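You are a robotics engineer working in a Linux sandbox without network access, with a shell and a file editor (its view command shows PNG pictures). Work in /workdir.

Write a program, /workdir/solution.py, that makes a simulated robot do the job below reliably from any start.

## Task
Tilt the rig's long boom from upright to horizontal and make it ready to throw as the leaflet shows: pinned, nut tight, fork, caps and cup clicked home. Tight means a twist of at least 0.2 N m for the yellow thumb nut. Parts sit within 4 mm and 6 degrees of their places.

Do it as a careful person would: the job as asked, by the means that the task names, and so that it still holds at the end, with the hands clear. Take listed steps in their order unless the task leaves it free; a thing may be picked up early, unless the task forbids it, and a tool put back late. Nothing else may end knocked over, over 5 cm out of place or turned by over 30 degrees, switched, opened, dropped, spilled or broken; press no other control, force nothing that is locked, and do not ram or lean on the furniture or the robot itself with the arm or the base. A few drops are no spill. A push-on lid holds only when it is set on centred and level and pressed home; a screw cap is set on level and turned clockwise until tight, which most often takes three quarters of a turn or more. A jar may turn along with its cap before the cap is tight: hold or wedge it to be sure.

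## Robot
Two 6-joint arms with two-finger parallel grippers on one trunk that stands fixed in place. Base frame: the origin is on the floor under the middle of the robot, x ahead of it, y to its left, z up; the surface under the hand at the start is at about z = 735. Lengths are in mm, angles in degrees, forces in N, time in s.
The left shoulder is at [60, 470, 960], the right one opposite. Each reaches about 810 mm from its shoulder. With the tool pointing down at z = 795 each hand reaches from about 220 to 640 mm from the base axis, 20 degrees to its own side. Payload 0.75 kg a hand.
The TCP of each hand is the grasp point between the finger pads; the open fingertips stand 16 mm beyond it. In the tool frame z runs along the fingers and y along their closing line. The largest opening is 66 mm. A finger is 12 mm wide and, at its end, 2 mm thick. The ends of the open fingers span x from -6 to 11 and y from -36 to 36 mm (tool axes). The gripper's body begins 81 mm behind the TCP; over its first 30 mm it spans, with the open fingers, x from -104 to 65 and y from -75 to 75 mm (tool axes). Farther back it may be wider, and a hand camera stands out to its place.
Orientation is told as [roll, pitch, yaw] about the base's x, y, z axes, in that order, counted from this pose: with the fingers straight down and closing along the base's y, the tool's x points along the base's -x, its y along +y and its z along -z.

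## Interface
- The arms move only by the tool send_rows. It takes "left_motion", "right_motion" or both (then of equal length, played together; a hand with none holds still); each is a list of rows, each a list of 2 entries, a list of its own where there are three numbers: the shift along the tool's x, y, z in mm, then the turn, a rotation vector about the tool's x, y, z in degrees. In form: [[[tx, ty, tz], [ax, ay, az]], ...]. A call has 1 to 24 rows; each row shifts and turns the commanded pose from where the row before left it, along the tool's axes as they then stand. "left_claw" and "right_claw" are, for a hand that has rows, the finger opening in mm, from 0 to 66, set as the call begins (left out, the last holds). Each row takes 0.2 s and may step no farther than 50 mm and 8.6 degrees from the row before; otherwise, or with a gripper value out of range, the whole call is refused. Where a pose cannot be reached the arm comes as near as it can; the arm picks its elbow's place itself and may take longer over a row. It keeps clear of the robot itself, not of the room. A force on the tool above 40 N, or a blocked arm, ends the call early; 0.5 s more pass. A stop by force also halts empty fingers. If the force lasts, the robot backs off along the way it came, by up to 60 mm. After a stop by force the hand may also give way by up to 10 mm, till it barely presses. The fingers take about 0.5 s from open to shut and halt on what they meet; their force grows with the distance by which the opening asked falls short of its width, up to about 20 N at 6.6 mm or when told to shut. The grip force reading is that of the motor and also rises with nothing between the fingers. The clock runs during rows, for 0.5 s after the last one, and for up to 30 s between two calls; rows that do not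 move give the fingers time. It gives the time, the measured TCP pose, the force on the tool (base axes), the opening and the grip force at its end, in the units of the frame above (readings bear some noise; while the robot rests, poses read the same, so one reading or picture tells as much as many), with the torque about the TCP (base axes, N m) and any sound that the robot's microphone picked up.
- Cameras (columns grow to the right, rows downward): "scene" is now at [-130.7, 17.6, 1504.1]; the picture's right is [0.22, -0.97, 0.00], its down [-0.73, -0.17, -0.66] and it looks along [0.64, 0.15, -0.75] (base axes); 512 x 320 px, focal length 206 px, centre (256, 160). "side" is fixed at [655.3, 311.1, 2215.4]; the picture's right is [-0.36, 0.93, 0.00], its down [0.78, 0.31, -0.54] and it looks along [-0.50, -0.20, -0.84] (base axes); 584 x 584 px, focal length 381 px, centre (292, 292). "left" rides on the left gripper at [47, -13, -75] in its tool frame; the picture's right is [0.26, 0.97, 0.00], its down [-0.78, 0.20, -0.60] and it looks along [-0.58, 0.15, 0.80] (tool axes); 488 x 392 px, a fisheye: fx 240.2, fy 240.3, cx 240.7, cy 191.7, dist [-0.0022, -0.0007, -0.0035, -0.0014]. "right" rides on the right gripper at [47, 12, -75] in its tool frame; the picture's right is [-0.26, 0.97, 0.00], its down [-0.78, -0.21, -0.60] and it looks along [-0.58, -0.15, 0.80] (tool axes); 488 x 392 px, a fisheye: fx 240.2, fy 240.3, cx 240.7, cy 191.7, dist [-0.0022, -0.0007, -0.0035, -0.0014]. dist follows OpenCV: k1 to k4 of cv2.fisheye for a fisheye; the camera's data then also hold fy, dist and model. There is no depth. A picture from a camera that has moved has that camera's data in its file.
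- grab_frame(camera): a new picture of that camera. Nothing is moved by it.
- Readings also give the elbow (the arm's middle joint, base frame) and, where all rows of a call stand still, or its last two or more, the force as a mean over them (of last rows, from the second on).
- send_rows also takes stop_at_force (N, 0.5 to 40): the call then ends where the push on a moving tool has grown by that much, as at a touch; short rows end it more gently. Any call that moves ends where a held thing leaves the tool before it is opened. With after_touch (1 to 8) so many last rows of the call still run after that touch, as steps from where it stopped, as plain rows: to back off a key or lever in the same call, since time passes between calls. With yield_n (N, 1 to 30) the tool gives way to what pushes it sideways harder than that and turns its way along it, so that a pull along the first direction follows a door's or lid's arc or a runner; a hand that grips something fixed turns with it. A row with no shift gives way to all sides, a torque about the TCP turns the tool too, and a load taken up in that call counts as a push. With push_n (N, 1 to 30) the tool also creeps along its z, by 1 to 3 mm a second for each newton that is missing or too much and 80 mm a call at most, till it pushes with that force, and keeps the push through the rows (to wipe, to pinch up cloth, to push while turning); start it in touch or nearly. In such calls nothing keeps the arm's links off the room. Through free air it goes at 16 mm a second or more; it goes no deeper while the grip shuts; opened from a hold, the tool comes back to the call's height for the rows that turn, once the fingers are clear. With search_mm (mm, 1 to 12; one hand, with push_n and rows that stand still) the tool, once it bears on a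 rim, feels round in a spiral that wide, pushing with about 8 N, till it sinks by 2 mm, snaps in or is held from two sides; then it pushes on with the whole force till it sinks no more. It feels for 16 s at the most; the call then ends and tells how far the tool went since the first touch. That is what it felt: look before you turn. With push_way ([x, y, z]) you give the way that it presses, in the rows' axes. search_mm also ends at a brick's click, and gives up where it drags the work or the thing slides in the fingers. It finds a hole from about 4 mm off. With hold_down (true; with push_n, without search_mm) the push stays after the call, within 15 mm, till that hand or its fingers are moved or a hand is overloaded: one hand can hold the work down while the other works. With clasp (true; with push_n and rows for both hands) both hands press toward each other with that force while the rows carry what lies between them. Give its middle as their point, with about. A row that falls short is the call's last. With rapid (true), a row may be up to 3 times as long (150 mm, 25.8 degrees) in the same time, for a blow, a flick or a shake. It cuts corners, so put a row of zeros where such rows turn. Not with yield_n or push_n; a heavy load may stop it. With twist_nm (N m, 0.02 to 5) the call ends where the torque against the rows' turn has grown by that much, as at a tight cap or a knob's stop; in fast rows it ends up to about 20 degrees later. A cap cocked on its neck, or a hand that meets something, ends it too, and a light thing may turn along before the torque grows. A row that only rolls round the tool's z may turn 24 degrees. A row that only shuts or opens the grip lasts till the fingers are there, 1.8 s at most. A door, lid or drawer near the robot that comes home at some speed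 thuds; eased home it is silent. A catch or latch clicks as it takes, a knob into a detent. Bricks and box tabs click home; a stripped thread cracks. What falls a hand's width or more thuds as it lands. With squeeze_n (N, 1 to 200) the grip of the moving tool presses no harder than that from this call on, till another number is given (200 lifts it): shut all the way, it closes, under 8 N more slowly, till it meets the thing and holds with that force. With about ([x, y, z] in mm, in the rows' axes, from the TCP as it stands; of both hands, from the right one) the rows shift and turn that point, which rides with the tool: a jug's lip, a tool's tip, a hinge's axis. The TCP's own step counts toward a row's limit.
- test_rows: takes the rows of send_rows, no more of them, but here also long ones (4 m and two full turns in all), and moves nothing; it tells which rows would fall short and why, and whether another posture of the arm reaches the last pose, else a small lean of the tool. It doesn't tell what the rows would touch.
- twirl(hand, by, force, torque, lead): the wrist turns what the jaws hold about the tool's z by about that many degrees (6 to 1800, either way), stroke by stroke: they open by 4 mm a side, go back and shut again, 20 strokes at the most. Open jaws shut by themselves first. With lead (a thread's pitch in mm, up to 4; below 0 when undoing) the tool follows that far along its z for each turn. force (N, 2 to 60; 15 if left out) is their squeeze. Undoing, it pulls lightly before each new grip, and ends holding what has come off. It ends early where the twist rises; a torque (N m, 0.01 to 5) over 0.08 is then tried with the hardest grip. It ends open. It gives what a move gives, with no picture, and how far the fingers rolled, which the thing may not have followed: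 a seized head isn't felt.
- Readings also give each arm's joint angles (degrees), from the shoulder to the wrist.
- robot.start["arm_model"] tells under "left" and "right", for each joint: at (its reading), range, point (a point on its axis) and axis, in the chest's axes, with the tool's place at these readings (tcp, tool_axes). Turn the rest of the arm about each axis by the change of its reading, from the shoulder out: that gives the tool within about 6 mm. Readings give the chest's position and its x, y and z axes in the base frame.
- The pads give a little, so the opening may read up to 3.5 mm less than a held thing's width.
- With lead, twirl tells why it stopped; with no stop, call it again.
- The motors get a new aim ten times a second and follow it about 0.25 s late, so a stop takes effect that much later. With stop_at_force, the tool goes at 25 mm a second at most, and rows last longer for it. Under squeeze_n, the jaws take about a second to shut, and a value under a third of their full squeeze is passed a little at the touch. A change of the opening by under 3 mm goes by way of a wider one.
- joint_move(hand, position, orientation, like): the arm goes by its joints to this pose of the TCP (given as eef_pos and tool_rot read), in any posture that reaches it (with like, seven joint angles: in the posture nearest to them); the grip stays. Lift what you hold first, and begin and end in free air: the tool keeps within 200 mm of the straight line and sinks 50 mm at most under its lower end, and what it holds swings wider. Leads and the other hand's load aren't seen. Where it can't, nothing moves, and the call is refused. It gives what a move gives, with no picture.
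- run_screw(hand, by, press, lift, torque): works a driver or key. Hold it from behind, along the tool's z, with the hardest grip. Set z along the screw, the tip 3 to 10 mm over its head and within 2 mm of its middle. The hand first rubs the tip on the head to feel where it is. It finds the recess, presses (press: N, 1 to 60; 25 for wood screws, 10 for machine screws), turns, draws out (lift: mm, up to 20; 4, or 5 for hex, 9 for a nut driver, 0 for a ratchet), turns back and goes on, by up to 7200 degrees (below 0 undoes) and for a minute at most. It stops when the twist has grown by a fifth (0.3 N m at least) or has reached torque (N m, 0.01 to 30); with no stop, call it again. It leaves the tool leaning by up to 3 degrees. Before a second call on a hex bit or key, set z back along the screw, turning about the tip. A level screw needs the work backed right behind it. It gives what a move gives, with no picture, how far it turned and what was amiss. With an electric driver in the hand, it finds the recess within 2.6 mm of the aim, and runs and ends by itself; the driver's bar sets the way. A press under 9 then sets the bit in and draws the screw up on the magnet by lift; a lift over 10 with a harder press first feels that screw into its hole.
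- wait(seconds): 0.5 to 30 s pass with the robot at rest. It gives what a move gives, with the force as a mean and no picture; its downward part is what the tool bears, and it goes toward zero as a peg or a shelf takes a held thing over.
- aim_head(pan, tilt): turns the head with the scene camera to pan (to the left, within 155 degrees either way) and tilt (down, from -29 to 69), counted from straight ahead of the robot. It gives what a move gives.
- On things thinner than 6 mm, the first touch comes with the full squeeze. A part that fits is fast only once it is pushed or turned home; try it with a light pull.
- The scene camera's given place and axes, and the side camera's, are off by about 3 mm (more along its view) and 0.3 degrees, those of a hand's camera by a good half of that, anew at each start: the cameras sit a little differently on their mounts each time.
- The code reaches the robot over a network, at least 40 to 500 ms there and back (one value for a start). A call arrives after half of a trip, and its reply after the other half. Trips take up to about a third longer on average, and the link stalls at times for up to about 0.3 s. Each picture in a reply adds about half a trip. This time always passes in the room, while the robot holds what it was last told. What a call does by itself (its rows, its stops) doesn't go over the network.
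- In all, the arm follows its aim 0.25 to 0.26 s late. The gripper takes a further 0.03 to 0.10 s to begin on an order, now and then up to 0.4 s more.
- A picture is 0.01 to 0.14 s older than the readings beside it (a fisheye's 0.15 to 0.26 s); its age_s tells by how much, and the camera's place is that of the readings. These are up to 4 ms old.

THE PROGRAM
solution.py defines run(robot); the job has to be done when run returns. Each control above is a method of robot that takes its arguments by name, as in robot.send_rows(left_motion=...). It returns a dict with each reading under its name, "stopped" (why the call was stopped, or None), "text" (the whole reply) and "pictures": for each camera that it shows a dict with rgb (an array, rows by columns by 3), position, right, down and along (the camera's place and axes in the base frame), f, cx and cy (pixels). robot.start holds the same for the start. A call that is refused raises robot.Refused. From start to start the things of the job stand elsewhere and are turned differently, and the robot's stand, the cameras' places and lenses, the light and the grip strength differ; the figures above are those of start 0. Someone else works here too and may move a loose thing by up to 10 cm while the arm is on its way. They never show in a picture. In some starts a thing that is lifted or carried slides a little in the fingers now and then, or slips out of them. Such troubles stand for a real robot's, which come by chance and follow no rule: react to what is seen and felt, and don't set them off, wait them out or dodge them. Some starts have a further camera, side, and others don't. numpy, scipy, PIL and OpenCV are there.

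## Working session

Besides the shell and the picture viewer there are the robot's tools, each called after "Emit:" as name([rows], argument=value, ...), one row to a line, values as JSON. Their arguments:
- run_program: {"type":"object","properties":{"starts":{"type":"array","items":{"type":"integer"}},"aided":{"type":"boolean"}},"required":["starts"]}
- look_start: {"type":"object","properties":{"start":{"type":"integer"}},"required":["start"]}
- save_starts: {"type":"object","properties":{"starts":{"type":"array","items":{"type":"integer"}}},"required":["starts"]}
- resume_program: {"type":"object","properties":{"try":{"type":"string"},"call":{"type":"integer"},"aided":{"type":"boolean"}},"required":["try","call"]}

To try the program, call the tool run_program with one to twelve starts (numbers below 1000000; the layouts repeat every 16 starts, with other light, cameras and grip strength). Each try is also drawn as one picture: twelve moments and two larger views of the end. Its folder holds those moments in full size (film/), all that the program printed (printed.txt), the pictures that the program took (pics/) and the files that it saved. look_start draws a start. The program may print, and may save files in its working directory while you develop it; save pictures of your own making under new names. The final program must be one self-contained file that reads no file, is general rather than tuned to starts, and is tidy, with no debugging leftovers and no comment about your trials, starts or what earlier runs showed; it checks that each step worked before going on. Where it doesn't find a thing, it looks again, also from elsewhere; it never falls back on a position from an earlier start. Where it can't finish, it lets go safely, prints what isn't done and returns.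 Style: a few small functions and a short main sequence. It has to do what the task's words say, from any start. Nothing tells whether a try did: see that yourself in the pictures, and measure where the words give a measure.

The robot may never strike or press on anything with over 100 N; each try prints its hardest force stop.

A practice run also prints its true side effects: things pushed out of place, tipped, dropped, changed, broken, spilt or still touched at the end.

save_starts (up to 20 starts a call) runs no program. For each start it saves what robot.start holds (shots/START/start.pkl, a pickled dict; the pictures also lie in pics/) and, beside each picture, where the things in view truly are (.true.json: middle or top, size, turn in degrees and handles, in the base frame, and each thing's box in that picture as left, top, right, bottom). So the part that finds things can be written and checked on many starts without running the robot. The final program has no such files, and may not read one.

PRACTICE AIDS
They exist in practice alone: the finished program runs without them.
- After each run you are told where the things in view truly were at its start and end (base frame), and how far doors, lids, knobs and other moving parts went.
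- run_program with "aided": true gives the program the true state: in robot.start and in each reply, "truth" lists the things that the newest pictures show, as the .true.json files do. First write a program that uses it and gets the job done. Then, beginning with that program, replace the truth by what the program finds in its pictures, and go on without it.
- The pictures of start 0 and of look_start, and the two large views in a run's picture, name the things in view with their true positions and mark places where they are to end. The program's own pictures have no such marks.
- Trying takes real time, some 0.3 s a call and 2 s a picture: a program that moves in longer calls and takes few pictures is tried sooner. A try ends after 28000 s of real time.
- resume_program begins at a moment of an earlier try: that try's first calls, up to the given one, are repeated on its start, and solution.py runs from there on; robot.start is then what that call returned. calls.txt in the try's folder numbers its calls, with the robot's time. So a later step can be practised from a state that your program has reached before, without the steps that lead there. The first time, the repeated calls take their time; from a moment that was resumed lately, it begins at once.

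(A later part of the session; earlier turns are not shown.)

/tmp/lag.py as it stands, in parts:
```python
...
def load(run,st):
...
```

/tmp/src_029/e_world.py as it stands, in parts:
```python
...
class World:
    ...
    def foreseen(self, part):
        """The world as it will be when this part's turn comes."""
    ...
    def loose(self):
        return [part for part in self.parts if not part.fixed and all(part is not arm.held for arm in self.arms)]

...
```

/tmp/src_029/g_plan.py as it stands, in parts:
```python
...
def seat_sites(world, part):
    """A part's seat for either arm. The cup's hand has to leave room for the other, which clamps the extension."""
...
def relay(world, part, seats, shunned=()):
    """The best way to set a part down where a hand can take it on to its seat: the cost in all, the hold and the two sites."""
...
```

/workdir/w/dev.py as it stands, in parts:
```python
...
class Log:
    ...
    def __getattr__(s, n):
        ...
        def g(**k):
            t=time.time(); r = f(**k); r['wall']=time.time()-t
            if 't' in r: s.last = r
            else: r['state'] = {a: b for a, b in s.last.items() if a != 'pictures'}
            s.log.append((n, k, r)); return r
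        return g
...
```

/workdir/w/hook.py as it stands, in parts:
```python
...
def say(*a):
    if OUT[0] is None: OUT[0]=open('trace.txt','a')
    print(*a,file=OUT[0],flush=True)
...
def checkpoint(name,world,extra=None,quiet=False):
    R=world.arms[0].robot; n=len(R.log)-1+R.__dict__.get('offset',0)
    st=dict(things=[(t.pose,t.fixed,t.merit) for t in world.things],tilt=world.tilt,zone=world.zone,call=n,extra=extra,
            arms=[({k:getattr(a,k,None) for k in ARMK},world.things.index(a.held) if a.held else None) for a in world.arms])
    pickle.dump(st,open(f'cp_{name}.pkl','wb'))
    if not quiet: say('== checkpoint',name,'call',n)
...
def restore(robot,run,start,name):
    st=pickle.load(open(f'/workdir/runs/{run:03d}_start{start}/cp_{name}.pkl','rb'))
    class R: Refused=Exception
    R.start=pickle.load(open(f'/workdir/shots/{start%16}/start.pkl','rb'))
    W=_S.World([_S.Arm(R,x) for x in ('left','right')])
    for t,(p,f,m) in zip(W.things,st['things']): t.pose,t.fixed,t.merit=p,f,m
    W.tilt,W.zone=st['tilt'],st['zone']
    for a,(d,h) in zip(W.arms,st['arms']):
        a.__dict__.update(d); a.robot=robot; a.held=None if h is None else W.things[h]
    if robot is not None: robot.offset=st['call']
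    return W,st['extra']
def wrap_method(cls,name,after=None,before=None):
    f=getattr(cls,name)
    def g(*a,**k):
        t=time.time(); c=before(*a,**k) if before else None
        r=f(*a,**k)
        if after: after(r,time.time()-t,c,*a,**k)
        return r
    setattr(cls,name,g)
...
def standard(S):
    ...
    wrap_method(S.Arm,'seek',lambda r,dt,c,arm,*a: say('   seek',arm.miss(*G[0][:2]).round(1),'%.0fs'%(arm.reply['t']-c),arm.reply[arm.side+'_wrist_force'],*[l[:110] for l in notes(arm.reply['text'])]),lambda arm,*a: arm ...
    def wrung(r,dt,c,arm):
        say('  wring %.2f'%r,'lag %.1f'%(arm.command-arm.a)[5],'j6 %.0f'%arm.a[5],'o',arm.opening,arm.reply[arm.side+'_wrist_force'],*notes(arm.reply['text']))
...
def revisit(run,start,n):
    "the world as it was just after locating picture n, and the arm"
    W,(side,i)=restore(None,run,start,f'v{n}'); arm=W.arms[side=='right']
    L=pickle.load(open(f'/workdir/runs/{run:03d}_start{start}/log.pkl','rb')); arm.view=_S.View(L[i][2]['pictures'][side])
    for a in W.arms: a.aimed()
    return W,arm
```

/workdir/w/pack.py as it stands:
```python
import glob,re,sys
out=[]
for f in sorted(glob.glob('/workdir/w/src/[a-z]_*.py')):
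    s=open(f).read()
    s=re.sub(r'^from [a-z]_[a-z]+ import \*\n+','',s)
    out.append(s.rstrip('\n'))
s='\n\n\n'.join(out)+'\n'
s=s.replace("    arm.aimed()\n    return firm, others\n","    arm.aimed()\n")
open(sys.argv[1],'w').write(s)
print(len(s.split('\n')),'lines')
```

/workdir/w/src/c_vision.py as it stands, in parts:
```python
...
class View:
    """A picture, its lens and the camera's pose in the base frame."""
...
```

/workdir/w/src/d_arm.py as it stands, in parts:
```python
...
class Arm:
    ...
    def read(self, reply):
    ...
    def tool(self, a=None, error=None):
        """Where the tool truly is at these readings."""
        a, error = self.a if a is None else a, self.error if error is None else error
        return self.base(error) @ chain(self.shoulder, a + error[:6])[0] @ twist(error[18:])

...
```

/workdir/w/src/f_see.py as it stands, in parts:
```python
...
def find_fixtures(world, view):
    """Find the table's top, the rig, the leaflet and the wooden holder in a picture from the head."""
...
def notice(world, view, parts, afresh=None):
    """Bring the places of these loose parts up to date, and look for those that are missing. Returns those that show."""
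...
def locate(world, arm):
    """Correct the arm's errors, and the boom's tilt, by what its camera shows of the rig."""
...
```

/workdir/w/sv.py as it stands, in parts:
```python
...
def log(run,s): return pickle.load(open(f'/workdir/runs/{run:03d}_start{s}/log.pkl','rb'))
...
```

View /tmp/m.png

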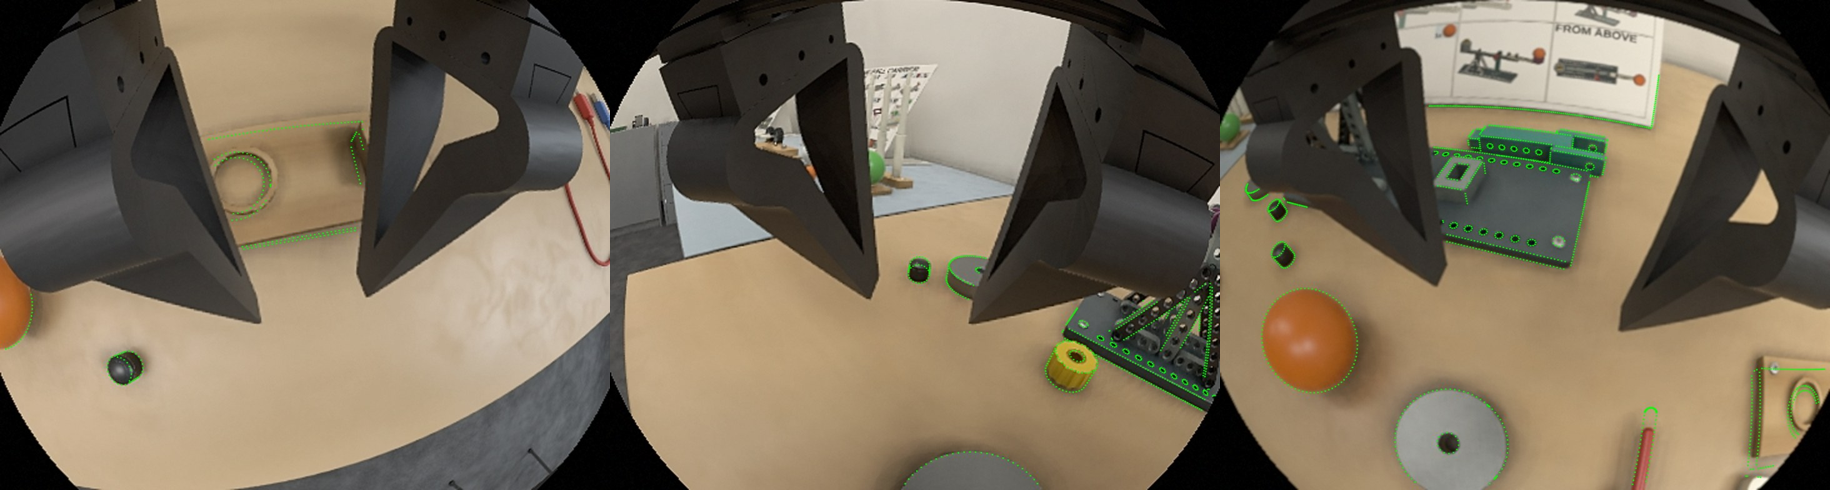

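```bash
cd /workdir/runs; for d in 029_start24 029_start36 029_start38 029_start48; do echo == $d; awk '/^#####/{h=$0} /press from/{n=0; f=$0} /^    s /{n++} /pressed/{print h, "| steps", n, $0} /HEARD.*pop/{print h,$0}' $d/trace.txt | cut -c1-150; grep -c 'lead_in False' $d/trace.txt; grep Mishap $d/printed.txt | sort | uniq -c; done
```

```text
== 029_start24
##### mount fork | steps 2    pressed True [ 0.4 -0.6 -2.4] [0.5, -4.5, 9.5] o 17.1
1
      1 Mishap: no free way for the left arm.
      3 Mishap: the cap has moved.
      6 Mishap: the cap is out of reach.
      3 Mishap: the cap was hemmed in.
== 029_start36
##### mount fork | steps 1    pressed True [ 0.9 -0.4 -2.4] [2.8, 3.8, 3.6] o 17.4
##### mount cap | steps 3    pressed True [-0.7  0.7 -2.6] [1.8, -4.4, 5.5] o 13.7
##### mount cap | steps 4    pressed True [-0.6  0.1 -1.5] [-2.5, -1.2, 4.0] o 14.2
##### mount cup | steps 4    pressed True [-0.6  0.1 -7.7] [-0.9, 3.4, 12.7] o 44.6
27
      2 Mishap: the cup is not where it was.
      3 Mishap: the disc does not go in.
      1 Mishap: the disc is not on the rig.
      1 Mishap: the disc is not where it was.
      1 Mishap: there is no room round the disc.
== 029_start38
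##### mount cap | steps 3    pressed True [ 0.4 -0.5 -1.4] [0.7, 4.8, 7.9] o 13.7
##### mount cap | steps 3    pressed True [ 0.1  0.  -1.8] [3.4, 0.3, 5.3] o 13.5
##### mount cup | steps 6    pressed True [-1.7  0.  -7.1] [7.3, 6.9, 11.5] o 43.6
0
      1 Mishap: the cap has moved.
      1 Mishap: the nut is not on the rig.
      5 Mishap: the nut is not to be seen.
== 029_start48
##### mount fork | steps 1    pressed True [-0.6 -0.  -1.8] [3.7, 4.4, 3.0] o 31.4
##### mount cap | steps 2    pressed True [ 0.3  0.2 -1.3] [4.5, -4.9, 5.1] o 13.8
##### mount cap | steps 2    pressed True [ 0.2  0.5 -1.7] [1.6, 3.0, 4.5] o 14.0
##### mount cup | steps 6    pressed True [-1.5 -0.1 -6.4] [6.5, 6.1, 11.7] o 44.9
0
      2 Mishap: the cap has moved.
```

```bash
cd /workdir/w; python - <<'E'
s=open('dev.py').read()
s=s.replace("            s.log.append((n, k, r)); return r","""            kept = dict(r)
            if r.get('pictures'):
                f = 'shot%04d.pkl' % len(s.log)
                if n == 'grab_frame': pickle.dump(r['pictures'], open(f, 'wb'))
                kept['pictures'] = f
            s.log.append((n, k, kept)); return r""")
open('dev.py','w').write(s)
s=open('hook.py').read()
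s=s.replace("arm.view=_S.View(L[i][2]['pictures'][side])","P=L[i][2]['pictures']\n    if isinstance(P,str): P=pickle.load(open(f'/workdir/runs/{run:03d}_start{start}/{P}','rb'))\n    arm.view=_S.View(P[side])")
s=s.replace("things=[(t.pose,t.fixed,t.merit) for t in world.things],","things=[(t.pose,t.fixed,t.merit) for t in world.things],tumbled=[t.tumbled for t in world.things],")
s=s.replace("    W.tilt,W.zone=st","    for t,x in zip(W.things,st.get('tumbled',())): t.tumbled=x\n    W.tilt,W.zone=st")
s=s.replace("a.__dict__.update(d);","a.__dict__.update(d); a.trim=a.trim if len(a.trim)==2 else a.trim[:0:-1];")
s=s.replace("    def wrung(","    wrap_method(S.Arm,'anchor',lambda r,dt,c,arm: say('   anchor',(arm.tool()[:3,3]-c).round(1),'REFUSED'*arm.adrift),lambda arm:arm.tool()[:3,3])\n    def wrung(")
open('hook.py','w').write(s)
E
cat wrapper.py; df -h /workdir | tail -1; du -sh ../runs; free -m; L=0 /usr/bin/time -v python - < /tmp/b.py 2>&1 | grep -E 'Maximum res|Elapsed|rror|^0' | head; python - <<'E'
import pickle
L=pickle.load(open('/workdir/runs/029_start38/log.pkl','rb'))
import collections
print(collections.Counter((n,len(r.get('pictures') or {})) for n,k,r in L))
w=collections.defaultdict(list)
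for n,k,r in L[1:]: w[n].append(r['wall'])
print({n:(len(v),round(sum(v))) for n,v in w.items()}, max(r.get('t',0) for n,k,r in L))
E
```

```text
import sys; sys.path[:0]=['/workdir/w','/workdir/w/src']
from hook import *
import h_work as S
standard(S)
def run(robot):
    robot=Log(robot)
    try: S.run(robot)
    finally: robot.save(); say('cpu %.0f'%time.process_time())
/dev/vda        252G  5.6G   76G   7% /
4.1G	../runs
               total        used        free      shared  buff/cache   available
Mem:            3987         367        2984          13         869        3619
Swap:              0           0           0
Counter({('send_rows', 0): 604, ('wait', 0): 176, ('grab_frame', 1): 147, ('joint_move', 0): 5, ('start', 4): 1, ('aim_head', 0): 1})
{'joint_move': (5, 5), 'send_rows': (604, 1721), 'aim_head': (1, 2), 'grab_frame': (147, 276), 'wait': (176, 211)} 2020.2
```

```bash
cd /workdir/w; cat > /tmp/x.py <<'E'
import sys,resource; sys.path[:0]=['/workdir/w','/workdir/w/src']
from hook import *
from h_work import *
m=lambda t: print(t,resource.getrusage(resource.RUSAGE_SELF).ru_maxrss//1024,'MB',round(time.process_time()))
m('import')
W,arm=revisit(29,24,3); m('load')
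L=pickle.load(open('/workdir/shots/8/start.pkl','rb')); v=View(L['pictures']['scene']); find_fixtures(copy.deepcopy(W),v); m('fix')
locate(W,arm); notice(W,arm.view,W.loose()); m('look')
W,arm=revisit(29,24,8)
for p in W.parts[3:6]:
    if p.pose is not None: relay(W,p,seat_sites(W.foreseen(p),p)); m('relay')
E
python - < /tmp/x.py; grep -v '^    n\|locate\|^> \|^< ' ../runs/029_start24/trace.txt | grep -B7 -A3 'no free way' | cut -c1-190 | head -24; W=150 ./tr.sh 29 24 '##### mount fork' '##### lower' | head -40
```

```text
import 82 MB 1
load 135 MB 1
fix 163 MB 7
look 163 MB 11
relay 168 MB 17
relay 168 MB 23
relay 168 MB 33
  TROUBLE the cap was hemmed in
!!! Mishap: the cap was hemmed in.
== end False t 400 call 139 tilt 54.8
##### bring_forward cap
relay cap 4.3 3s
relay cap inf 0s
pick cap left [ -6.   0.  20.   0. 135.   0.] [-56.  66.  51.  49.  34. 107.]
  TROUBLE no free way for the left arm
!!! Mishap: no free way for the left arm.
== end False t 400 call 139 tilt 54.8
##### bring_forward cap
== end True t 400 call 139 tilt 54.8
##### mount fork
pick fork right [ 7. 0. 56. -0. -135. -0.] [47. 51. 74. 46. 73. 57.]
< reach_for None 32s
 mv [-0. -0. 30.] miss [-0.3 -0.3 -0.7] F [6.3, 7.3, -4.8] o 17.3
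 mv [164.3 39.7 11.3] miss [-3.1 1.5 -2.3] F [-5.1, -9.8, 2.0] o 17.1
look right 5.2s [ 63. 55. 56. -51. 57. -94.] 
 feel 31 [-0.3 -0.7 0.1 0.4 -0.4 -0. ] 32/5663 32/5664 
 mv [-3.4 0.6 -0. ] miss [-0.6 -0.7 -0.6] F [6.8, 12.5, -4.3] o 17.1
 mv [ -0.6 -0.7 -12.6] miss [0.9 1.5 2.4] F [-0.4, 0.1, 1.6] o 17.1
look right 3.8s [ 63. 56. 58. -53. 56. -92.] 
 feel 32 [-1.8 -0.5 1.7 0.9 1.2 -0.1] 11/3291 33/4832 SLID
 mv [ 1.2 2. 18.2] miss [-1.9 0.9 -0.8] F [0.0, -0.2, -5.2] o 17.1
 mv [ -2. 0.8 -12.8] miss [ 1.6 -0.7 -0.2] F [1.2, 0.4, 2.5] o 17.1
look right 3.9s [ 63. 56. 55. -49. 58. -96.] 
 feel 33 [-1.9 -0.7 1.6 0.9 1.2 0.1] 13/2918 33/4756 SLID
 glide 12.5 [ 2.2 -0.5 -20.8] rot [ 0.1 0.3 -0.2]
 n[ 1.7 1.4 -14.9] 2 n[ -2.4 -4.1 -17.3] 1 n[ -2.1 -2.8 -18. ] 1 n[ -0.6 0.5 -14.2] -1 n[ -1.7 0.5 -13.4] 0 n[ -1.1 1.3 -12.6] -0 n[ -1. 1.3 -12.5] 0 
 glide -> True
 glide 2 [ 0. 0. -6.8] rot [0.1 0.3 0.3]
 n[ 0. -0.1 -6.6] 3 n[-0.1 0.1 -5.2] 3 n[-0.1 -0.4 -3.5] 2 n[-0.1 -0. -1.4] 3
 glide -> True
< lead_in True 27s
 press from [-0.1 -0. -1.4] [-4.8, -8.2, 2.5] [ 63. 58. 54. -50. 57. -95.] [ 1. 1. 1. -1. -1. 1.]
 s [ 0.4 -0.4 -1.4] [-2 -9 6]
 HEARD right ['heard: snap'] None 17.1
 s [ 0.3 -0.6 -2.6] [ 0 -4 10] heard: snap
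 pressed True [ 0.4 -0.6 -2.4] [0.5, -4.5, 9.5] o 17.1
 relax [ 0.1 0.1 -0.1] [-5.2, -7.2, 0.5] o 17.1
 mv [-30.5 0.7 33.1] miss [-0.8 -0.6 1. ] F [6.4, 11.7, -5.0] o 29.0
== end True t 559 call 199 tilt 55.0
##### lower_boom
```

```bash
cd /workdir/w; python pack.py /tmp/sol.py && python lint.py /tmp/sol.py | grep -v 'unused local'; cp -r src /tmp/src_030
```

```text
2113 lines
unused globals {'run'}
{'__dict__'}
```

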